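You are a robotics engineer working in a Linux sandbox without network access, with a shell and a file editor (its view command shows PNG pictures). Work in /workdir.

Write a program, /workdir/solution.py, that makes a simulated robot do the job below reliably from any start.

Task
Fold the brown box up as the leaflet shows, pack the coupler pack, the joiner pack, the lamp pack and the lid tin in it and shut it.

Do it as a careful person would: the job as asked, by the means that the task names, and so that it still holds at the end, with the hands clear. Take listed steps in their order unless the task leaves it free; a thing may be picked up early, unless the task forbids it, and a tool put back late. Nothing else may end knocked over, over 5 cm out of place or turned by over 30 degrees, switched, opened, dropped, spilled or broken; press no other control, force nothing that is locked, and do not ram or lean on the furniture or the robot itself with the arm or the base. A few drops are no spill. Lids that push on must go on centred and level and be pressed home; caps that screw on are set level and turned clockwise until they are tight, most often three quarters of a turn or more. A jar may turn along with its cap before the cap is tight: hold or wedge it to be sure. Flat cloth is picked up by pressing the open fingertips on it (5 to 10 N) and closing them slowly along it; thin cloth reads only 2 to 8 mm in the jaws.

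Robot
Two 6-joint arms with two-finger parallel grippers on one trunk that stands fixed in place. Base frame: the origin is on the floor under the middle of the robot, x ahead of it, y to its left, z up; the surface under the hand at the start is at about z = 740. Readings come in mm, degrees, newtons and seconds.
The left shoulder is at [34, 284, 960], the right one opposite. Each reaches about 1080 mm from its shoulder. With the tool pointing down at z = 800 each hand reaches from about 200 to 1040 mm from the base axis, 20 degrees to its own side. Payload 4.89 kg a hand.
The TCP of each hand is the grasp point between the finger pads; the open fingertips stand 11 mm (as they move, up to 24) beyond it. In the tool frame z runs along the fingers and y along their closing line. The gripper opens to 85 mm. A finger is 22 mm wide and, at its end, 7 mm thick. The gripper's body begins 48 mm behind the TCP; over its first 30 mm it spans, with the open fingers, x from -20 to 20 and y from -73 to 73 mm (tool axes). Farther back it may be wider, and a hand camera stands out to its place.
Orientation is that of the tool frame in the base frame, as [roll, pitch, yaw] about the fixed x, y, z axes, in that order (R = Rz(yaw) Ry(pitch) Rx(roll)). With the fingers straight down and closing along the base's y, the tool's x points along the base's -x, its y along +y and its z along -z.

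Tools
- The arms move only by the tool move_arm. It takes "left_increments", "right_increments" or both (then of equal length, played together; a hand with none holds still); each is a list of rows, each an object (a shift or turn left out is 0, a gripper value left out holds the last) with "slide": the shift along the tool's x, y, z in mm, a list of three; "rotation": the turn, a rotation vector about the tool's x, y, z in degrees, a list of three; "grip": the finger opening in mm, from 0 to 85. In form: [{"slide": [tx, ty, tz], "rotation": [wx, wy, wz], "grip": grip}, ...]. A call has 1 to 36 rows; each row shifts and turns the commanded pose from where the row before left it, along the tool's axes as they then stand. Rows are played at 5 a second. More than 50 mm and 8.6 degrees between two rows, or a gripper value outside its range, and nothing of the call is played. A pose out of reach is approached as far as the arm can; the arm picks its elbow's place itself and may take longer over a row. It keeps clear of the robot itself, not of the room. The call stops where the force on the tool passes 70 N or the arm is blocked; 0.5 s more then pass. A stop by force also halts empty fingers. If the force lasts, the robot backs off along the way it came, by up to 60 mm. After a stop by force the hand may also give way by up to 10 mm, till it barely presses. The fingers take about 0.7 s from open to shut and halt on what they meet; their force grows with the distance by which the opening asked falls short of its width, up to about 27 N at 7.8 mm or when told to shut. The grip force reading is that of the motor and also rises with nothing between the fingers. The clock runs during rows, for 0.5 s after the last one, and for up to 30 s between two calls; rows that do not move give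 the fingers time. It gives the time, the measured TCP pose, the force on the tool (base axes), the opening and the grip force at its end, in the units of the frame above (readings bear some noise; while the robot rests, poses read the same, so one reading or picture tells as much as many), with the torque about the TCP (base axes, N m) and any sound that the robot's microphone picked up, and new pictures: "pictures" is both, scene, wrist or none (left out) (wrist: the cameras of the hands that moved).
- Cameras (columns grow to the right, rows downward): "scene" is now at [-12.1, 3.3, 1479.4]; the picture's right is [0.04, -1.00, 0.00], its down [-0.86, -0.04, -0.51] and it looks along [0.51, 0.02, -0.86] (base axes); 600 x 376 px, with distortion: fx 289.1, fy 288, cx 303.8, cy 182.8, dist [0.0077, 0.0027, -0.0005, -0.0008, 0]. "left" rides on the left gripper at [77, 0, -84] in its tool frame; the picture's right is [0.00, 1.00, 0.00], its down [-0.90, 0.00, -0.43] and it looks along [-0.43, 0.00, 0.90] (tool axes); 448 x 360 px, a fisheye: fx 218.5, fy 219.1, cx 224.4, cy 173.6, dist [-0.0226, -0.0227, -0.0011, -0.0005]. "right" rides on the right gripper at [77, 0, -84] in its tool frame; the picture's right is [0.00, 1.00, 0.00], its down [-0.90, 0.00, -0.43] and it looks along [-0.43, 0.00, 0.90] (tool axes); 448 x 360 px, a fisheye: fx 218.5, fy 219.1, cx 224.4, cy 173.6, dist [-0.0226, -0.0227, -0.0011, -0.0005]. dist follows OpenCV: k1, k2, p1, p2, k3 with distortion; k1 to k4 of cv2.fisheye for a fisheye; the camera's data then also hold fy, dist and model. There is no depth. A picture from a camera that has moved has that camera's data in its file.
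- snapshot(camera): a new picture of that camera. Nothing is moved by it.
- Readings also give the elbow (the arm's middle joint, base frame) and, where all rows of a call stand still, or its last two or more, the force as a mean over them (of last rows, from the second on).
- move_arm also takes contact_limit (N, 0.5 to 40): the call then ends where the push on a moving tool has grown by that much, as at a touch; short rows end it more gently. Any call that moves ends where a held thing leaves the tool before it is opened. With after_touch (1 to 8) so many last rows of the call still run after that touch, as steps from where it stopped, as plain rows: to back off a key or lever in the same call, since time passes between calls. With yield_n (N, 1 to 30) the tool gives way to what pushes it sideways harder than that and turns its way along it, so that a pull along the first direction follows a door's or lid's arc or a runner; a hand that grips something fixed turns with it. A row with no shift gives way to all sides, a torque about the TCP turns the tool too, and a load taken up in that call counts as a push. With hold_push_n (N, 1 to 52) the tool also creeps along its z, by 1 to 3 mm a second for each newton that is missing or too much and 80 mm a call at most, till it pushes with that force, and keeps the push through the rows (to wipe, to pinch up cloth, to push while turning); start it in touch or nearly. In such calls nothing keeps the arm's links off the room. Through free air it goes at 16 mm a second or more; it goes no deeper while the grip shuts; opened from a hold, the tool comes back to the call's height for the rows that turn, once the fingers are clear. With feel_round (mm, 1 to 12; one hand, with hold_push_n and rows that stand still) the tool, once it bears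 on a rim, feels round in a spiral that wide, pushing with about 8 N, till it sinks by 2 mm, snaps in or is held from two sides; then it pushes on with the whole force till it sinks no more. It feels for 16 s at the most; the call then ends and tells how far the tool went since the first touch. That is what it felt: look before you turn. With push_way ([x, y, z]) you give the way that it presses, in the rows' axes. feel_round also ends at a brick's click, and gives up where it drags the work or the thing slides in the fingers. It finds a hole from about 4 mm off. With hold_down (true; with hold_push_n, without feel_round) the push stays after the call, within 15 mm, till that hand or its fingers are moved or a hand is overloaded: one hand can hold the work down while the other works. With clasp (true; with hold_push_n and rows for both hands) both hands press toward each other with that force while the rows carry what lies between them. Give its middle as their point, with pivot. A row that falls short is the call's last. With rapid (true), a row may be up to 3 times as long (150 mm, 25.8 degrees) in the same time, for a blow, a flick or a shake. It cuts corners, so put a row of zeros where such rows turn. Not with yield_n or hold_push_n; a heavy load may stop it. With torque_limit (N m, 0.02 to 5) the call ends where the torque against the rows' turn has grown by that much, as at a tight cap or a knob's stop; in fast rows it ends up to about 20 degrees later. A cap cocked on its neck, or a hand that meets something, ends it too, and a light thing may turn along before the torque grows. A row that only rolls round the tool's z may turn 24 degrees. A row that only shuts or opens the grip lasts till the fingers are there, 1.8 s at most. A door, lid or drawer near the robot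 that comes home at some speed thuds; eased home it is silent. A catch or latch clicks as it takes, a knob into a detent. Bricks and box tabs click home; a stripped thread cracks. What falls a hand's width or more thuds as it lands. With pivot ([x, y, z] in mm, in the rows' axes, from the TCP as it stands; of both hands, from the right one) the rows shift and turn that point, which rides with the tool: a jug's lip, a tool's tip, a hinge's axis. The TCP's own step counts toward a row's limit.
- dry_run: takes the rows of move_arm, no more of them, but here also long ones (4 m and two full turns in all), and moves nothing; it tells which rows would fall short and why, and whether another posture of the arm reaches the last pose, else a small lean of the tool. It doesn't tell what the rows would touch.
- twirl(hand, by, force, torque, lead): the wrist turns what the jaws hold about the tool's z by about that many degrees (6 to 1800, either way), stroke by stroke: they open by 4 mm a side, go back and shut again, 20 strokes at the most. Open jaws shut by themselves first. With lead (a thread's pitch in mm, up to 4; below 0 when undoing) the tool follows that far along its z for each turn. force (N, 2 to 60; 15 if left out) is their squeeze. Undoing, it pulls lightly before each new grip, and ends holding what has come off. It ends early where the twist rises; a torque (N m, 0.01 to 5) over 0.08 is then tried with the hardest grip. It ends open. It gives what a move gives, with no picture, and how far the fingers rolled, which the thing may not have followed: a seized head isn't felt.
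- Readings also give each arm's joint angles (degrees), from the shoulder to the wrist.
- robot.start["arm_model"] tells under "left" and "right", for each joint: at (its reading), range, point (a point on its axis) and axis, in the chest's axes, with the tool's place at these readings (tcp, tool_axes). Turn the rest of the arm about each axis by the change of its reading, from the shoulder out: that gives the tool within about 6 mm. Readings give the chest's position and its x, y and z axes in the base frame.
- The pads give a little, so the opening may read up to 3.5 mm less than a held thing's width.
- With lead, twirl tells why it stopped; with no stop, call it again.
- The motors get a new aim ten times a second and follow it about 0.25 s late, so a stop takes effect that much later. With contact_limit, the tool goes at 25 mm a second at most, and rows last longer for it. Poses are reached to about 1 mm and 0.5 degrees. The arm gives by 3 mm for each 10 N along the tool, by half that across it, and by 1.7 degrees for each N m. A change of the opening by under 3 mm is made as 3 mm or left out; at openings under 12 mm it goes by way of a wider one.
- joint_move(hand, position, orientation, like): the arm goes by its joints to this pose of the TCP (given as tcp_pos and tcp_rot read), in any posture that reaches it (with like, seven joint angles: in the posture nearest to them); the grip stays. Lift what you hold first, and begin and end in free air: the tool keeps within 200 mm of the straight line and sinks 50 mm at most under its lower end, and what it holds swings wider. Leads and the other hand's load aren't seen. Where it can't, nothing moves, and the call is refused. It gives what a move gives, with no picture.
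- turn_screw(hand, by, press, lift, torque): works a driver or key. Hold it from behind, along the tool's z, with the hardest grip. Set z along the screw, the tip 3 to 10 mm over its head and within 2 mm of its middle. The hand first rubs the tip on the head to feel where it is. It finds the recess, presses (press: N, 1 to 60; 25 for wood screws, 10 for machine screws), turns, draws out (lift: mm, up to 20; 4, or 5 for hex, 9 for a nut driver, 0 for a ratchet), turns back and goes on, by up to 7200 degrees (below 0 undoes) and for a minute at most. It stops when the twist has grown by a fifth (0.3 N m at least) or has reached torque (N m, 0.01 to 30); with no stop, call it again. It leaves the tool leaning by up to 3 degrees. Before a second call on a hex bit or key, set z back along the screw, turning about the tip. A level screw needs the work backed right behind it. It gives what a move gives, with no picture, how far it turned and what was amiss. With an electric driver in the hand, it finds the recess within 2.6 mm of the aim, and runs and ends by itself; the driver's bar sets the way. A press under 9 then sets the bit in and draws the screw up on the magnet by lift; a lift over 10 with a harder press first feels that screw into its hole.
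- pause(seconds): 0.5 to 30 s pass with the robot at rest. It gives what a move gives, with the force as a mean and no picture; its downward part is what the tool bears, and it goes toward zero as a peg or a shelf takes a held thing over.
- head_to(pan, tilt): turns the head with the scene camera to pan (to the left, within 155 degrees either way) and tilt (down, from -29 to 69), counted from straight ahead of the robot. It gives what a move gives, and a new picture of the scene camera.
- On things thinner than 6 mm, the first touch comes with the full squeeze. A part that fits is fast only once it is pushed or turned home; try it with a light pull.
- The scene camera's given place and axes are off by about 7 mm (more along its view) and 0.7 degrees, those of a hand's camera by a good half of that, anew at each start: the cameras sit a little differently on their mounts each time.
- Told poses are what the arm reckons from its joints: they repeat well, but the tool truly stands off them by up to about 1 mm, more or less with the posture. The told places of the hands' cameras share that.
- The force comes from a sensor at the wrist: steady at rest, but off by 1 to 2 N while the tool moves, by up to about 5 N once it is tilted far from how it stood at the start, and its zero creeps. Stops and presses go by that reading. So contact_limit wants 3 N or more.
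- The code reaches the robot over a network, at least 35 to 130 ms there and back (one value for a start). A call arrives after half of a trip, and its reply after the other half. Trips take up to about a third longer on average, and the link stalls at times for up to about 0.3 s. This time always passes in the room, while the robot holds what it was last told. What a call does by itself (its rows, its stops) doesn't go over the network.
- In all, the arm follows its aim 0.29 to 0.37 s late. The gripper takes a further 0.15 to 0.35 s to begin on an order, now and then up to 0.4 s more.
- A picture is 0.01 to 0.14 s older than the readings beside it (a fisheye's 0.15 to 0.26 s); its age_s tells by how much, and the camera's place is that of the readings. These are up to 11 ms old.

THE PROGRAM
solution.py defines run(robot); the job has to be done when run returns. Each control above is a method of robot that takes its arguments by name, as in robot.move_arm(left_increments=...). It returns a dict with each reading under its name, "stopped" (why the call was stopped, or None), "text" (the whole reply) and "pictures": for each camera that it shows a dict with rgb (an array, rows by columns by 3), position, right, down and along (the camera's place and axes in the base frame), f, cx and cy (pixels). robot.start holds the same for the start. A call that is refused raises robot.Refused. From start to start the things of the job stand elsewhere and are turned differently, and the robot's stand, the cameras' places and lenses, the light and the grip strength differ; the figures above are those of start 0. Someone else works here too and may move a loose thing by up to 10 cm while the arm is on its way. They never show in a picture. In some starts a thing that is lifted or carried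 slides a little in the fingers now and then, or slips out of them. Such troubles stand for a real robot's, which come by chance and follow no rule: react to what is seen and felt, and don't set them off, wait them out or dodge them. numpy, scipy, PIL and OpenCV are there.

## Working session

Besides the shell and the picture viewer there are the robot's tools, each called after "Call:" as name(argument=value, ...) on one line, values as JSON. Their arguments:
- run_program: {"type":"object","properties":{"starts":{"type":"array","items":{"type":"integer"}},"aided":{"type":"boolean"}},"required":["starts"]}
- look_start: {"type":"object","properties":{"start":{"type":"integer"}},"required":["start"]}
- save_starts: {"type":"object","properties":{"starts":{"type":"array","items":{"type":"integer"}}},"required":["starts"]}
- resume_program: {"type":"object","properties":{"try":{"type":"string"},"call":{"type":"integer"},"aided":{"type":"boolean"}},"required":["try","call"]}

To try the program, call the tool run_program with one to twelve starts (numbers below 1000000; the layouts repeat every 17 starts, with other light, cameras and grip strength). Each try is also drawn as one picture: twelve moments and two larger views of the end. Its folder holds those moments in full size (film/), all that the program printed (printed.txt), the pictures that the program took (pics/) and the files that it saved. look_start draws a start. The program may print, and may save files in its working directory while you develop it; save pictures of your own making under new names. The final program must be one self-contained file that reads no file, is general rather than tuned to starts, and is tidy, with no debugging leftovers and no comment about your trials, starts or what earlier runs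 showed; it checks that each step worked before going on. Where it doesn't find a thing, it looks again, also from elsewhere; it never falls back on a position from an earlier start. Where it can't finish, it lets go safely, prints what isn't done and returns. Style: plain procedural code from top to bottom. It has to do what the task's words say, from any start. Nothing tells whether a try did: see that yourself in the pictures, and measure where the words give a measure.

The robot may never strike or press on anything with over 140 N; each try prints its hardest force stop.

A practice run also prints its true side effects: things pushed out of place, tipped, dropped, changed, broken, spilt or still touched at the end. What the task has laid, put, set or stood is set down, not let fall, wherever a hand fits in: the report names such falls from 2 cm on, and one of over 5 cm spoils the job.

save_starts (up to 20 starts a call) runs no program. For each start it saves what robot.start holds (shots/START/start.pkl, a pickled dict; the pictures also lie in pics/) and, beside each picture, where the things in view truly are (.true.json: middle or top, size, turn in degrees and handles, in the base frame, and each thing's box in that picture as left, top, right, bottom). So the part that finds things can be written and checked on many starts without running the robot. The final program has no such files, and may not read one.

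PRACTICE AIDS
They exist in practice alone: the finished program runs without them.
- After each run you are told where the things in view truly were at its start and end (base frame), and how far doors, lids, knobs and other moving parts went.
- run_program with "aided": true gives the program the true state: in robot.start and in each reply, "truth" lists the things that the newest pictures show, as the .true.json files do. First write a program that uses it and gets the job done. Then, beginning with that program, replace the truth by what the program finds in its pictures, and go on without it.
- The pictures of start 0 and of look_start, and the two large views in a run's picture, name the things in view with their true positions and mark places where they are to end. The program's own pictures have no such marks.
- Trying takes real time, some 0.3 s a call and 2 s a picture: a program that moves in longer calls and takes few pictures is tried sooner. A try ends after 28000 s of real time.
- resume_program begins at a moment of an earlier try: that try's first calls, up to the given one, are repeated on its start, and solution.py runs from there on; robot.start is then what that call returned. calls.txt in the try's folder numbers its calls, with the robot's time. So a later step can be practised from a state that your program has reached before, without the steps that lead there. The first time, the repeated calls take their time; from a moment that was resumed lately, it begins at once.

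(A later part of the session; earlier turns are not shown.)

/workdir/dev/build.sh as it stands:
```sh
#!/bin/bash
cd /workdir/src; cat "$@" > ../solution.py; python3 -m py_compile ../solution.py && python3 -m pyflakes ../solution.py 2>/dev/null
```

```bash
cd /workdir && for s in 18 24; do echo "#### $s"; sed -n '/=== raise the back/,$p' runs/052_start$s/log.txt | cut -c1-200 | head -48; done; echo; grep -h "BAD\|rival\|TROUBLE\|FAILED\|!!\|survey" runs/052_start*/log.txt | cut -c1-170 | head -70
```

```text
#### 18
[547] === raise the back wall 
[549] !! | r [160.1  34.8  48.3] F[-0.   0.4 -1.2] w20 STOP stopped in row 3 (right hand): the held thing left the tool; the commanded pose is now the measured one
    find d36 0.84 moved [ 0.  -0.3  0.2] err [-0.2  0.1 -0.4]  FW=89 IW=99 LBE=89 LS=89 RBE=87 RLW=95 RS=89 WT=80
[561] hold | l [ 0.4 -9.3  6. ] F[ 6.7 -4.6 33.6] w21 
    find d37 0.66 moved [ 0.3 -0.4  0.3] err [-0.3  0.6 -0. ]  FW=89 IW=99 LBE=89 LS=89 flap=79 RBE=87 RS=89 WT=80
[574] catch, edge off -0.8 | r [224.1   0.2   0.1] F[5.9 2.2 4.1] w37 
[577] lifted | r [140.4   0.4 135.9] F[1.6 1.9 0. ] w37 
     back lifted BW=15 FW=89 IW=99 LBE=89 LS=89 flap=79 RBE=87 RS=89 WT=80 [ 0.6  0.1 -0. ]
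   ~~ ["right hand out of reach, approached as far as the arm can: row 6 (row 6: the arm would meet the robot's body; short by 6.0 mm and 0.0 degrees)"]
[593] back up | r [ 80.    0.2 216.3] F[-0.3  1.3 -1.9] w36 
[598] !! | l [  0.4 -11.3  46.6] F[-0.2 -0.2 -0.4] w20 STOP stopped in row 3 (left hand): the held thing left the tool; the commanded pose is now the measured one
    rival 0.64 0.64 [-0.6 -0.4 -0.2]
    find d39 0.64 moved [-0.6 -0.4 -0.3] err [-0.1 -0.2 -0.3]  LBE=89 LLW=95 LS=89 lid=-2 flap=73 RBE=87 RS=89 WT=80
    folds back lid [30 38 51 49 39 31 30 25 23 33 32 16 22 17 16 16 15 10 -3]
    find d40 0.76 moved [-0.1 -0.  -0.2] err [ 0.1 -0.3 -0.5]  
    folds back lid [30 42 55 53 43 34 38 30 31 36 36 25 25 23 22 17 15 10 -5]
     FAILED LBE=89 LLW=95 LS=89 lid=-2 flap=73 RBE=87 RS=89 WT=80 [ 0.1 -0.3 -0.5]
[612] === raise the back wall 
    find d41 0.79 moved [-0.  -0.2  0.2] err [ 0.2 -0.1 -0.3]  BW=14 FW=89 IW=99 LBE=89 LLW=95 LS=89 lid=-2 RBE=87 RS=89 WT=80
[623] hold | l [-0.  -8.7  6.1] F[ 6.7 -4.6 33.5] w21 
    rival 0.56 0.56 [ 0.7 -0.7  0. ]
    find d43 0.56 moved [ 0.7 -0.7  0. ] err [ 0.8  0.4 -0.2]  BW=14 FW=89 IW=99 LBE=89 LS=89 lid=-2 flap=73 RBE=87 RS=89 WT=80
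[643] catch, edge off -4.2 | r [220.7  -0.9  -0.1] F[5.5 2.2 7.4] w36 
[645] lifted | r [136.6  -0.6 134.8] F[ 0.3  0.7 -1.6] w36 
     back lifted BW=18 FW=89 IW=99 LBE=89 LS=89 flap=79 RBE=87 RS=89 WT=80 [ 1.7 -0.1 -0.2]
   ~~ ["right hand out of reach, approached as far as the arm can: row 6 (row 6: the arm would meet the robot's body; short by 6.0 mm and 0.0 degrees)"]
[663] back up | r [ 80.2   0.1 216.5] F[-0.4  1.5 -1.5] w36 
[668] !! | l [  0.7 -10.9  46.7] F[-0.6 -0.5  0. ] w20 STOP stopped in row 3 (left hand): the held thing left the tool; the commanded pose is now the measured one
    rival 0.65 0.66 [-1.6 -0.9  0.1]
    find d45 0.65 moved [-1.6 -0.9  0.1] err [-0.1 -0.4 -0.1]  LBE=89 LLW=95 LS=89 lid=-2 flap=72 RBE=87 RS=89 WT=80
    folds back lid [31 43 47 56 41 32 35 33 26 33 34 23 24 19 20 16 16 11 -3]
    find d46 0.78 moved [0.5 0.1 0.2] err [-0.6 -0.3  0. ]  
    folds back lid [29 35 41 53 37 28 27 25 25 29 30 19 23 18 17 16 16 13 -2]
     FAILED LBE=89 LLW=95 LS=89 lid=-2 flap=72 RBE=87 RS=89 WT=80 [-0.6 -0.3  0. ]
[682] === raise the back wall 
    find d47 0.79 moved [-0.5 -0.6 -0.3] err [ 0.2 -0.  -0.2]  BW=16 FW=89 IW=99 LBE=89 LLW=95 LS=89 lid=-2 RBE=87 RS=89 WT=80
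[692] hold | l [-0.1 -9.   5.7] F[ 3.  -4.1 33.6] w21 
    rival 0.62 0.62 [ 0.4 -1.1  0.3]
    find d49 0.62 moved [ 0.4 -1.1  0.3] err [0.4 1.1 0.1]  BW=16 FW=89 IW=99 LBE=89 LS=89 lid=-2 flap=72 RBE=87 RS=89 WT=80
     back lifted BW=16 FW=89 IW=99 LBE=89 LS=89 lid=-2 flap=72 RBE=87 RS=89 WT=80 [0.4 1.1 0.1]
   ~~ ["right hand out of reach, approached as far as the arm can: row 6 (row 6: the arm would meet the robot's body; short by 13.0 mm and 0.0 degrees)"]
   ~~ ["right hand out of reach, approached as far as the arm can: row 1 (row 1: the arm would meet the robot's body; short by 17.0 mm and 0.0 degrees)"]
[710] back up | r [235.2  -0.2 105.3] F[-0.6  1.1 -1.7] w36 
[716] !! | l [ -0.3 -11.5  46.5] F[-0.5 -0.4 -0.2] w20 STOP stopped in row 3 (left hand): the held thing left the tool; the commanded pose is now the measured one
    rival 0.65 0.65 [-1.4 -0.2 -0.1]
    find d51 0.65 moved [-1.4 -0.2 -0.1] err [ 0.3  0.2 -0.1]  LBE=89 LLW=95 LS=89 lid=-2 flap=69 RBE=87 RS=89 WT=80
    folds back lid [30 44 45 58 47 32 36 31 30 37 35 19 25 21 20 15 12  8 -7]
    find d52 0.78 moved [0.4 0.1 0. ] err [-0.1  0.3 -0. ]  
#### 24
[693] === raise the back wall 
[694] !! | r [159.1 -34.5  52.8] F[-1.   0.9  0.1] w20 STOP stopped in row 3 (right hand): the held thing left the tool; the commanded pose is now the measured one
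    find d53 0.83 moved [ 1.  -0.1 -0.5] err [-0.3  1.  -0.1]  FW=90 IW=103 LBE=88 LLW=94 LS=90 RBE=14 RS=90 WT=76
[708] hold | l [-0.4  9.4  5.5] F[-3.2  5.2 31.8] w22 
    find d54 0.87 moved [ 0.1 -0.   0.1] err [-0.3  1.  -0.1]  FW=90 IW=103 LBE=88 LS=90 flap=80 RBE=14 RS=90 WT=76
[722] catch, edge off 0.3 | r [225.2   0.3   0.8] F[6.4 0.7 3.1] w37 
[724] lifted | r [141.5   0.7 136.1] F[ 0.2 -0.2 -0.5] w36 
     back lifted FW=90 IW=103 LBE=88 LS=90 lid=6 flap=80 RBE=14 RS=90 WT=76 [-0.3  2.  -0.1]
[742] back up | r [ 71.4   0.7 138.4] F[-0.2 -1.4 -0.9] w36 
[747] !! | l [-0.5  9.9 46. ] F[-0.3 -0.2 -0.5] w20 STOP stopped in row 3 (left hand): the held thing left the tool; the commanded pose is now the measured one
    find d55 0.66 moved [ 7.5 -1.3  0.1] err [7.2 0.7 0.1] BAD IW=103 LBE=88 LLW=94 LS=90 RBE=14 RLW=95 RS=90 WT=76
    folds back lid [26 33 23 14 16 22 27 20 24 25 25 26 29 25 30  8  0 -9  4]
    find d56 0.67 moved [ 0.  -0.1  0.1] err [7.2 0.6 0.1] BAD 
    folds back lid [29 34 23 15 16 24 27 20 25 26 26 25 27 26 31  8  3 -5  7]
     FAILED IW=103 LBE=88 LLW=94 LS=90 RBE=14 RLW=95 RS=90 WT=76 [7.2 0.6 0.1]
[760] === raise the back wall 
    find d57 0.82 moved [-6.4  0.1 -0.2] err [ 0.8  0.8 -0.1]  FW=90 IW=103 LBE=88 LLW=94 LS=90 lid=7 RBE=14 RS=90 WT=76
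[771] hold | l [0.1 8.9 5.7] F[-3.9  3.5 31.3] w22 
    find d58 0.78 moved [-0.7  0.2  0.1] err [-0.9  0.9 -0. ]  FW=90 IW=103 LBE=88 LS=90 lid=7 flap=80 RBE=14 RS=90 WT=76
[784] catch, edge off -0.3 | r [224.6  -0.1   0.8] F[6.1 0.2 3.1] w36 
[786] lifted | r [139.9  -0.8 135.2] F[-0.2 -0.2  0.1] w36 
     back lifted FW=90 IW=103 LBE=88 LS=90 lid=7 flap=80 RBE=14 RS=90 WT=75 [-0.9  1.9 -0. ]
[804] back up | r [ 70.8   0.  137.9] F[-0.3 -1.5 -0.4] w36 
[808] !! | l [ 0.3  9.9 50.5] F[ 1.3 -0.6 -1.3] w19 STOP stopped in row 3 (left hand): the held thing left the tool; the commanded pose is now the measured one
    rival 0.65 0.63 [ 8.8 -1.1  0.3]
    find d60 0.65 moved [ 9.4 -1.1  0.1] err [8.5 0.8 0.1] BAD IW=103 LBE=88 LLW=94 LS=90 RBE=14 RLW=95 RS=90 WT=75
    folds back lid [22 30 20 12 10 19 26 18 20 22 19 23 23 25 26  8  2 -4 -1]
    find d61 0.68 moved [-1.7 -0.1  0.2] err [6.8 0.7 0.3] BAD 
    folds back lid [28 36 26 14 15 22 28 19 23 25 26 25 27 24 31 10  1 -7  6]
     FAILED IW=103 LBE=88 LLW=94 LS=90 RBE=14 RLW=95 RS=90 WT=75 [6.8 0.7 0.3]
[823] === raise the back wall 
    find d62 0.80 moved [-5.9 -0.7 -0.2] err [0.9 0.1 0.1]  FW=90 IW=103 LBE=88 LLW=94 LS=90 lid=8 RBE=14 RS=90 WT=75
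[834] hold | l [0.2 8.6 5.9] F[-3.7  3.9 31.5] w22 
    find d63 0.72 moved [-0.7  1.1 -0.3] err [ 0.3  1.2 -0.3]  FW=90 IW=103 LBE=88 LS=90 lid=8 flap=80 RBE=14 RS=90 WT=75
[848] catch, edge off -1.3 | r [223.6   0.2   0.8] F[6.8 0.5 2.6] w36 
[850] lifted | r [139.4  -0.7 136.5] F[0.1 0.6 0.1] w36 
     back lifted FW=90 IW=104 LBE=88 LS=90 lid=7 flap=80 RBE=15 RS=90 WT=75 [ 0.3  2.2 -0.3]
[868] back up | r [ 71.1  -0.1 137.5] F[-0.6 -1.  -0.2] w36 
[872] !! | l [ 0.6  9.1 51.3] F[ 1.2 -0.4 -1.3] w20 STOP stopped in row 3 (left hand): the held thing left the tool; the commanded pose is now the measured one
    find d64 0.66 moved [ 8.8 -1.3  0.2] err [ 8.1  0.8 -0.1] BAD IW=104 LBE=88 LLW=94 LS=90 RBE=15 RLW=95 RS=90 WT=75
    folds back lid [23 25 23 12 10 18 25 16 20 21 19 22 24 21 26  7  0 -4 -1]
    find d65 0.73 moved [-1.3  0.2  0.6] err [6.8 0.9 0.5] BAD 
    folds back lid [27 35 27 13 15 20 26 19 24 24 24 25 27 25 30  8 -3 -8  3]
     FAILED IW=104 LBE=88 LLW=94 LS=90 RBE=15 RLW=95 RS=90 WT=75 [6.8 0.9 0.5]
NOT DONE raise the back wall
     end IW=104 LBE=88 LLW=94 LS=90 RBE=15 RLW=95 RS=90 WT=75 [6.8 0.9 0.5]

survey 0.82 [432.3 -70.6   3.9] [-0.2 -1.6 -2.1  0.3 -0.1  0.1] [-0.1  3.1 -3.4 -0.5  0.1 -0.1]
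[160] !! | l [-0.6 45.9 52.9] F[ 0.1  0.2 -1. ] w20 STOP stopped in row 3 (left hand): the held thing left the tool; the commanded pose is now the measured one
[269] !! | r [ -1.2 -45.2  54.3] F[-0.1  0.  -0.9] w20 STOP stopped in row 3 (right hand): the held thing left the tool; the commanded pose is now the measured one
[339] !! | r [ 18.  -13.3  57.4] F[ 0.3  0.1 -1.1] w20 STOP stopped in row 3 (right hand): the held thing left the tool; the commanded pose is now the measured one
[371] !! | l [-49.2  14.4  28.3] F[-0.6 -0.9 -0.9] w20 STOP stopped in row 2 (left hand): the held thing left the tool; the commanded pose is now the measured one
[380] !! | r [ 18.2 -13.   48.5] F[ 1.1 -0.1 -1.3] w20 STOP stopped in row 4 (right hand): the held thing left the tool; the commanded pose is now the measured one
[464] !! | l [119.5   1.1  53.9] F[0.7 0.3 0.2] w20 STOP stopped in row 3 (left hand): the held thing left the tool; the commanded pose is now the measured one
[514] !! | l [159.2  35.2  56. ] F[ 0.1  0.5 -0.8] w20 STOP stopped in row 3 (left hand): the held thing left the tool; the commanded pose is now the measured one
[564] !! | r [159.5 -35.2  57.8] F[ 0.   0.1 -1.2] w20 STOP stopped in row 3 (right hand): the held thing left the tool; the commanded pose is now the measured one
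[620] !! | l [-0.6  9.8 56.8] F[ 0.6 -0.   0.1] w20 STOP stopped in row 3 (left hand): the held thing left the tool; the commanded pose is now the measured one
    find d43 0.74 moved [ 8.4 -0.3 -0.1] err [ 8.7 -0.6  0.2] BAD BW=43 FW=90 IW=102 LBE=88 lid=2 flap=80 RBE=88 RLW=95 RS=89 WT=77
    find d44 0.76 moved [0.  0.3 0. ] err [ 8.8 -0.3  0.2] BAD 
survey 0.81 [ 464.4  -19.5 -151.4] [-0.   1.2  8.2  0.1 -0.2 -0.2] [-0.4  0.8 -1.  -0.3 -0.5 -0.2]
[103] !! | r [ 1.3 42.7 48.6] F[-0.  -0.2 -0.8] w20 STOP stopped in row 3 (right hand): the held thing left the tool; the commanded pose is now the measured one
[266] !! | r [ 1.1 44.9 48.6] F[-0.1 -0.5  0. ] w10 STOP stopped in row 3 (right hand): the held thing left the tool; the commanded pose is now the measured one
[328] !! | r [21.4 12.8 43.4] F[-0.3 -0.1 -1.1] w10 STOP stopped in row 3 (right hand): the held thing left the tool; the commanded pose is now the measured one
[356] !! | l [-48.7 -15.4  39.6] F[ 0.7 -0.4  1.8] w27 STOP stopped in row 3 (left hand): the held thing left the tool; the commanded pose is now the measured one
[366] !! | r [19.8 12.  32.5] F[-0.7  0.2 -1.1] w20 STOP stopped in row 3 (right hand): the held thing left the tool; the commanded pose is now the measured one
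[453] !! | l [122.2  -1.5  45.8] F[-0.1 -0.3 -0.5] w20 STOP stopped in row 3 (left hand): the held thing left the tool; the commanded pose is now the measured one
    rival 0.58 0.58 [ 0.2 -0.7 -0.1]
[501] !! | l [160.3 -36.   46.6] F[-0.3 -0.4 -0.9] w20 STOP stopped in row 3 (left hand): the held thing left the tool; the commanded pose is now the measured one
[549] !! | r [160.1  34.8  48.3] F[-0.   0.4 -1.2] w20 STOP stopped in row 3 (right hand): the held thing left the tool; the commanded pose is now the measured one
[598] !! | l [  0.4 -11.3  46.6] F[-0.2 -0.2 -0.4] w20 STOP stopped in row 3 (left hand): the held thing left the tool; the commanded pose is now the measured one
    rival 0.64 0.64 [-0.6 -0.4 -0.2]
     FAILED LBE=89 LLW=95 LS=89 lid=-2 flap=73 RBE=87 RS=89 WT=80 [ 0.1 -0.3 -0.5]
    rival 0.56 0.56 [ 0.7 -0.7  0. ]
[668] !! | l [  0.7 -10.9  46.7] F[-0.6 -0.5  0. ] w20 STOP stopped in row 3 (left hand): the held thing left the tool; the commanded pose is now the measured one
    rival 0.65 0.66 [-1.6 -0.9  0.1]
     FAILED LBE=89 LLW=95 LS=89 lid=-2 flap=72 RBE=87 RS=89 WT=80 [-0.6 -0.3  0. ]
    rival 0.62 0.62 [ 0.4 -1.1  0.3]
[716] !! | l [ -0.3 -11.5  46.5] F[-0.5 -0.4 -0.2] w20 STOP stopped in row 3 (left hand): the held thing left the tool; the commanded pose is now the measured one
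    rival 0.65 0.65 [-1.4 -0.2 -0.1]
     FAILED LBE=89 LLW=95 LS=89 lid=-2 flap=69 RBE=87 RS=89 WT=80 [-0.1  0.3 -0. ]
survey 0.79 [634.   -9.6  49.7] [-0.7  1.2 -4.4 -0.7  0.2  0. ] [-0.8 -0.7  4.1 -0.3  0.1  0.2]
[281] !! | l [-0.1 46.1 51.4] F[ 0.6  0.9 -0.2] w20 STOP stopped in row 3 (left hand): the held thing left the tool; the commanded pose is now the measured one
    rival 0.59 0.6 [ 2.2  0.6 -0.1]
[345] !! | l [20.  15.1 53.6] F[ 1.4  0.8 -0.7] w20 STOP stopped in row 3 (left hand): the held thing left the tool; the commanded pose is now the measured one
    rival 0.64 0.65 [-0.8  1.1 -0.4]
[384] !! | l [18.5 13.1 48.1] F[ 1.   0.7 -0.5] w20 STOP stopped in row 4 (left hand): the held thing left the tool; the commanded pose is now the measured one
    rival 0.52 0.52 [ 0.8 -0.4  0.1]
    rival 0.64 0.64 [-0.2 -0.8 -0.2]
[523] !! | r [160.  -32.2  49. ] F[ 0.2  1.1 -0.3] w20 STOP stopped in row 3 (right hand): the held thing left the tool; the commanded pose is now the measured one
TROUBLE the right hand could not reach its place
     FAILED IW=98 LBE=89 LLW=94 LS=89 flap=80 RBE=89 RS=89 [ 0.8 -0.6  0.1]
[548] !! | l [160.   35.4  42.7] F[1.1 0.  0.1] w20 STOP stopped in row 3 (left hand): the held thing left the tool; the commanded pose is now the measured one
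    rival 0.64 0.64 [ 0.4 -0.2 -0.1]
TROUBLE the right hand could not reach its place
     FAILED IW=98 LBE=89 LLW=94 LS=89 flap=80 RBE=89 RS=89 [ 0.  -1.2  0.1]
TROUBLE the right hand could not reach its place
     FAILED IW=98 LBE=89 LLW=94 LS=89 flap=80 RBE=89 RS=89 [-0.1 -1.2 -0. ]
survey 0.85 [ 411.7 -110.4    2. ] [ 2.1 -0.7  5.  -0.6 -0.2  0.1] [ 1.4  0.5  6.8 -0.2  0.3 -0.3]
[100] !! | r [ -1.4 -44.   55.8] F[-0.7  0.6  0. ] w20 STOP stopped in row 3 (right hand): the held thing left the tool; the commanded pose is now the measured one
[158] !! | l [-1.2 45.8 52.2] F[-0.1 -0.8  0.3] w20 STOP stopped in row 3 (left hand): the held thing left the tool; the commanded pose is now the measured one
    rival 0.05 0.71 [-25.6  38.8  -1.9]
[208] !! | l [23.7  7.  53.3] F[ 0.4 -2.4  0.8] w20 STOP stopped in row 3 (left hand): the held thing left the tool; the commanded pose is now the measured one
[225] !! | r [  0.2 -44.8  56.1] F[-0.5  0.6 -0.3] w10 STOP stopped in row 3 (right hand): the held thing left the tool; the commanded pose is now the measured one
    rival 0.54 0.55 [ 0.2 -0.5  0.3]
[378] !! | r [ 17.7 -12.4  52. ] F[-0.6  0.1 -0.5] w20 STOP stopped in row 3 (right hand): the held thing left the tool; the commanded pose is now the measured one
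    rival 0.48 0.43 [-21.4  -3.6  -4.5]
[408] !! | l [-47.2  14.   37. ] F[-0.3 -0.5 -1. ] w27 STOP stopped in row 2 (left hand): the held thing left the tool; the commanded pose is now the measured one
[415] !! | r [ 18.8 -10.9  53.1] F[-1.5 -0.2 -0.2] w20 STOP stopped in row 3 (right hand): the held thing left the tool; the commanded pose is now the measured one
     FAILED LBE=88 LFE=87 LS=81 RBE=14 RFE=79 RS=80 [-2.4  0.9 -0.8]
    find d32 0.71 moved [-1.7 -0.2  0.5] err [-4.1  0.8 -0.3] BAD FW=50 IW=84 LBE=88 LFE=87 LS=81 RBE=14 RFE=79 RS=80 WT=3
    rival 0.52 0.29 [-35.3  -7.7  -6.2]
    find d34 0.52 moved [-0.7 -4.  -0.3] err [-4.8 -3.3 -0.6] BAD 
[451] !! | l [-45.9  14.7  39. ] F[ 1.8 -0.5 -0.1] w26 STOP stopped in row 3 (left hand): the held thing left the tool; the commanded pose is now the measured one
[462] !! | r [20.4 -8.1 34.8] F[-1.  -0.2 -0.8] w19 STOP stopped in row 3 (right hand): the held thing left the tool; the commanded pose is now the measured one
    find d35 0.66 moved [ 6.4  2.8 -0.5] err [ 7.7  0.5 -0.1] BAD IW=103 LBE=88 LFE=90 LS=91 RBE=14 RFE=90 RS=91 WT=76
    rival 0.63 0.63 [ 0.1  0.6 -0.2]
    rival 0.62 0.62 [ 9.1 -1.1 -0.1]
```

```bash
cd /workdir && wc -l src/*.py && cat dev/b.sh && cat src/a_base.py
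```

```text
  263 src/a_base.py
  234 src/b_see.py
  189 src/b_things.py
  373 src/c_fold.py
  218 src/d_pack.py
   68 src/e_job.py
    9 src/r_resume.py
    5 src/x.py
   49 src/z_dev.py
 1408 total
#!/bin/bash
/workdir/dev/build.sh a_base.py b_see.py b_things.py c_fold.py d_pack.py e_job.py z_dev.py "$@"
"""Fold the mailer box from its flat blank, pack four small things in it and shut it.

Lengths are in mm and angles in degrees. Most places are given in the box's own frame: its origin lies on the
table under the middle of the box's floor, u points toward the lid, v to the left of that and z up.
"""
import cv2
import numpy as np
from scipy import ndimage
from scipy.optimize import least_squares
from scipy.spatial import KDTree
from scipy.spatial.transform import Rotation

TABLE = 740.0
SAFE = 115.0                      # fingertips travel at this height over the table
LOW = 37.0                        # ... at this one with a thing between them
OVER_WALL = 64.0                  # ... and at this one to take it into the box
UP = np.array([0.0, 0.0, 1.0])
DOWN = np.diag([-1.0, 1.0, -1.0])
SHOULDER = {'left': np.array([34.0, 284.0]), 'right': np.array([34.0, -284.0])}
HANDS = ('left', 'right')

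S = {}                            # what the program knows at the moment


# ---------------------------------------------------------------- geometry

def sind(a):
    return np.sin(np.radians(a))


def cosd(a):
    return np.cos(np.radians(a))


def wrap(a, span=360):
    return (a + span / 2) % span - span / 2


def unit(a):
    return np.array([cosd(a), sind(a), 0.0])


def bearing(d):
    return np.degrees(np.arctan2(d[1], d[0]))


def turn(rotvec):
    return Rotation.from_rotvec(np.radians(rotvec)).as_matrix()


def turn_of(R):
    return np.degrees(Rotation.from_matrix(R).as_rotvec())


def rz(a):
    return turn(UP * a)


def set_box(pose):
    """Take pose (x, y, heading) as the box's frame."""
    S['box'] = np.array(pose, float)
    S['origin'], S['axes'] = np.array([pose[0], pose[1], TABLE]), rz(pose[2])


def to_base(p):
    return S['origin'] + np.asarray(p, float) @ S['axes'].T


def to_box(p):
    return (np.asarray(p, float) - S['origin']) @ S['axes']


def tool(camera, toward=0, lean=0):
    """Fingers down, the hand's camera on the side `camera`, the hand's body leaning to the side `toward`."""
    return turn(unit(toward + 90) * lean) @ rz(camera - 180) @ DOWN


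def finger_reach(opening):
    """How far the fingertips stand beyond the TCP."""
    return float(np.interp(opening, [0, 20, 40, 60, 75, 85], [23.9, 23.9, 22.3, 18.8, 14.6, 11.0]))


def other(hand):
    return 'left' if hand == 'right' else 'right'


# ---------------------------------------------------------------- arms

def note(reply):
    S['reply'] = reply
    S['clicks'] += sum(line.count('click') for line in reply['text'].splitlines() if 'heard' in line)
    return reply


def pose(hand):
    R = Rotation.from_euler('xyz', S['reply'][hand + '_tcp_rot'], degrees=True).as_matrix()
    return np.array(S['reply'][hand + '_tcp_pos'], float), R


def width(hand):
    return S['reply'][hand + '_width']


def tip(hand):
    p, R = pose(hand)
    return to_box(p + R[:, 2] * finger_reach(width(hand)))


def force(hand):
    return np.array(S['reply'][hand + '_contact_force']) @ S['axes']


def aim_from_reading(hand):
    """Reckon the pose that the arm is aiming at from where it stands and how far it gives under its load."""
    p, R = pose(hand)
    load = np.array(S['reply'][hand + '_contact_force'])
    if np.linalg.norm(load) > 2.5:
        p = p - R @ (np.array([0.15, 0.15, 0.3]) * (load @ R))
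    S['aim'][hand] = (p, R)


def wrist_and_lean(hand, p, R):
    """Split an orientation into the camera's bearing, counted so that the wrist never has to pass its stop, and a lean."""
    axis = np.cross(UP, -R[:, 2])
    lean = axis * np.degrees(np.arccos(np.clip(-R[2, 2], -1, 1))) / max(np.linalg.norm(axis), 1e-9)
    stop = bearing((p - 250 * R[:, 2])[:2] - SHOULDER[hand])
    return stop + (bearing((turn(-lean) @ R)[:, 0]) - stop) % 360, lean


def wrist_room(hand, place, R):
    """How many degrees the wrist has left before its stop, in a pose given in the box's frame."""
    p, R = to_base(place), S['axes'] @ R
    stop = bearing((p - 250 * R[:, 2])[:2] - SHOULDER[hand])
    return abs(wrap(wrist_and_lean(hand, p, R)[0] - stop))


def facing(hand, place, camera, toward=0, lean=0):
    """The orientation asked for, or the same with the camera on the far side where the wrist can't take it."""
    R = tool(camera, toward, lean)
    return R if wrist_room(hand, place, R) > 25 else tool(camera + 180, toward, lean)


def rows_along(hand, path, step):
    """Rows for move_arm along a path of (fingertip place, orientation, opening) in the box's frame."""
    p0, R0 = S['aim'][hand]
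    rows = []
    for place, R, opening in path:
        R1 = S['axes'] @ R
        p1 = to_base(place) - R1[:, 2] * finger_reach(opening)
        (a0, lean0), (a1, lean1) = wrist_and_lean(hand, p0, R0), wrist_and_lean(hand, p1, R1)
        swing = np.hypot(a1 - a0, np.linalg.norm(lean1 - lean0))
        n = int(max(1, np.ceil(np.linalg.norm(p1 - p0) / step), np.ceil(swing / 7.5)))
        shift, opening0 = (p1 - p0) / n, S['opening'][hand]
        for k in np.arange(1, n + 1) / n:
            Rk = turn(lean0 + k * (lean1 - lean0)) @ rz(a0 + k * (a1 - a0) - 180) @ DOWN
            rows.append({'slide': (shift @ R0).tolist(), 'rotation': turn_of(R0.T @ Rk).tolist(),
                         'grip': float(opening0 + k * (opening - opening0))})
            R0 = Rk
        p0, S['opening'][hand] = p1, opening
    return rows


def follow_rows(hand, rows):
    """Keep track of the arm's aim through rows that it has played; in free air, readings correct the reckoning."""
    p, R = S['aim'][hand]
    for row in rows:
        p, R = p + R @ row.get('slide', [0, 0, 0]), R @ turn(row.get('rotation', [0, 0, 0]))
    if np.linalg.norm(force(hand)) < 1.8 and tip(hand)[2] > 6 or tip(hand)[2] > SAFE - 10 and np.linalg.norm(force(hand)) < 5:
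        at, turned = pose(hand)
        off, askew = at - p, turn_of(R.T @ turned)
        p = p + off * (1 if np.linalg.norm(off) > 1.6 else 0.3)
        R = R @ turn(askew * (1 if np.linalg.norm(askew) > 0.7 else 0.3))
    S['aim'][hand] = (p, R)


def play(rows, **options):
    """Play rows for one or both hands. Returns why the robot stopped, or None."""
    count = max(len(r) for r in rows.values())
    for first in range(0, count, 36):
        part = {hand: (r + [{}] * (count - len(r)))[first:first + 36] for hand, r in rows.items()}
        reply = note(S['robot'].move_arm(**{hand + '_increments': r for hand, r in part.items()}, **options))
        if reply['stopped']:
            log_stop(rows)
            for hand in HANDS:
                aim_from_reading(hand)
            return reply['stopped']
        log_short(reply)
        for hand, r in part.items():
            follow_rows(hand, r)
    return None


def move(hand, path, step=10, **options):
    return play({hand: rows_along(hand, path, step)}, **options)


def grip(hand, opening):
    S['opening'][hand] = opening
    return play({hand: [{'grip': opening}, {}]})


def wait(seconds):
    note(S['robot'].pause(seconds=seconds))


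def aimed(hand):
    """The fingertip place and orientation that the arm is aiming at, in the box's frame."""
    p, R = S['aim'][hand]
    return to_box(p + R[:, 2] * finger_reach(S['opening'][hand])), S['axes'].T @ R


def rise(hand, height=SAFE):
    place, R = aimed(hand)
    if place[2] < height - 1:
        for _ in range(3):
            if not move(hand, [((place[0], place[1], height), R, S['opening'][hand])], 25):
                break


def detour(hand, place):
    """A waypoint, if one is needed, that takes the hand round the other one on its way to a place."""
    start, (at, R) = aimed(hand)[0][:2], aimed(other(hand))
    body, way = (at - 150 * R[:, 2])[:2], place[:2] - start
    k = (body - start) @ way / max(way @ way, 1.0)
    off = start + k * way - body
    if not 0.1 < k < 0.9 or np.linalg.norm(off) > 210:
        return []
    return [body + off * 220 / max(np.linalg.norm(off), 1.0)]


def travel(hand, place, R, opening, within=4):
    """Go up, across and down to a place in free air, and make sure of getting there."""
    place = np.array(place, float)
    height = max(place[2], S['clear'])
    for _ in range(3):
        at, turned = aimed(hand)
        if np.linalg.norm(at[:2] - place[:2]) > 30 or np.linalg.norm(turn_of(turned.T @ R)) > 40:
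            rise(hand, S['clear'])
            path = [((u, v, height), R, opening) for u, v in detour(hand, place) + [place[:2]]]
            move(hand, path + [(place, R, opening)] * bool(height > place[2]), 35)
        else:
            move(hand, [((place[0], place[1], max(place[2], at[2])), R, opening), (place, R, opening)], 25)
        if np.linalg.norm(tip(hand) - place) < within:
            return
    raise RuntimeError(f'the {hand} hand could not reach its place')


def park(*hands):
    """Take hands out of the way, each to its own side, with their cameras looking at the box."""
    for hand in hands:
        side = 1 if hand == 'left' else -1
        place = to_box([np.clip(S['box'][0] - 20, 400, 520), S['box'][1] + 270 * side, TABLE + 190])
        out = bearing(place - [40, 0, 0])
        if np.linalg.norm(tip(hand) - place) > 25:
            travel(hand, place, tool(out, out, 30), 85, 40)


def bear_down(hand, newtons):
    """Press straight down, and keep pressing while the other hand works."""
    R = S['aim'][hand][1]
    play({hand: [{}] * 4}, hold_push_n=newtons, hold_down=True, push_way=(-R[2]).tolist())
    aim_from_reading(hand)
    S['aim'][hand] = (S['aim'][hand][0], R)
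```

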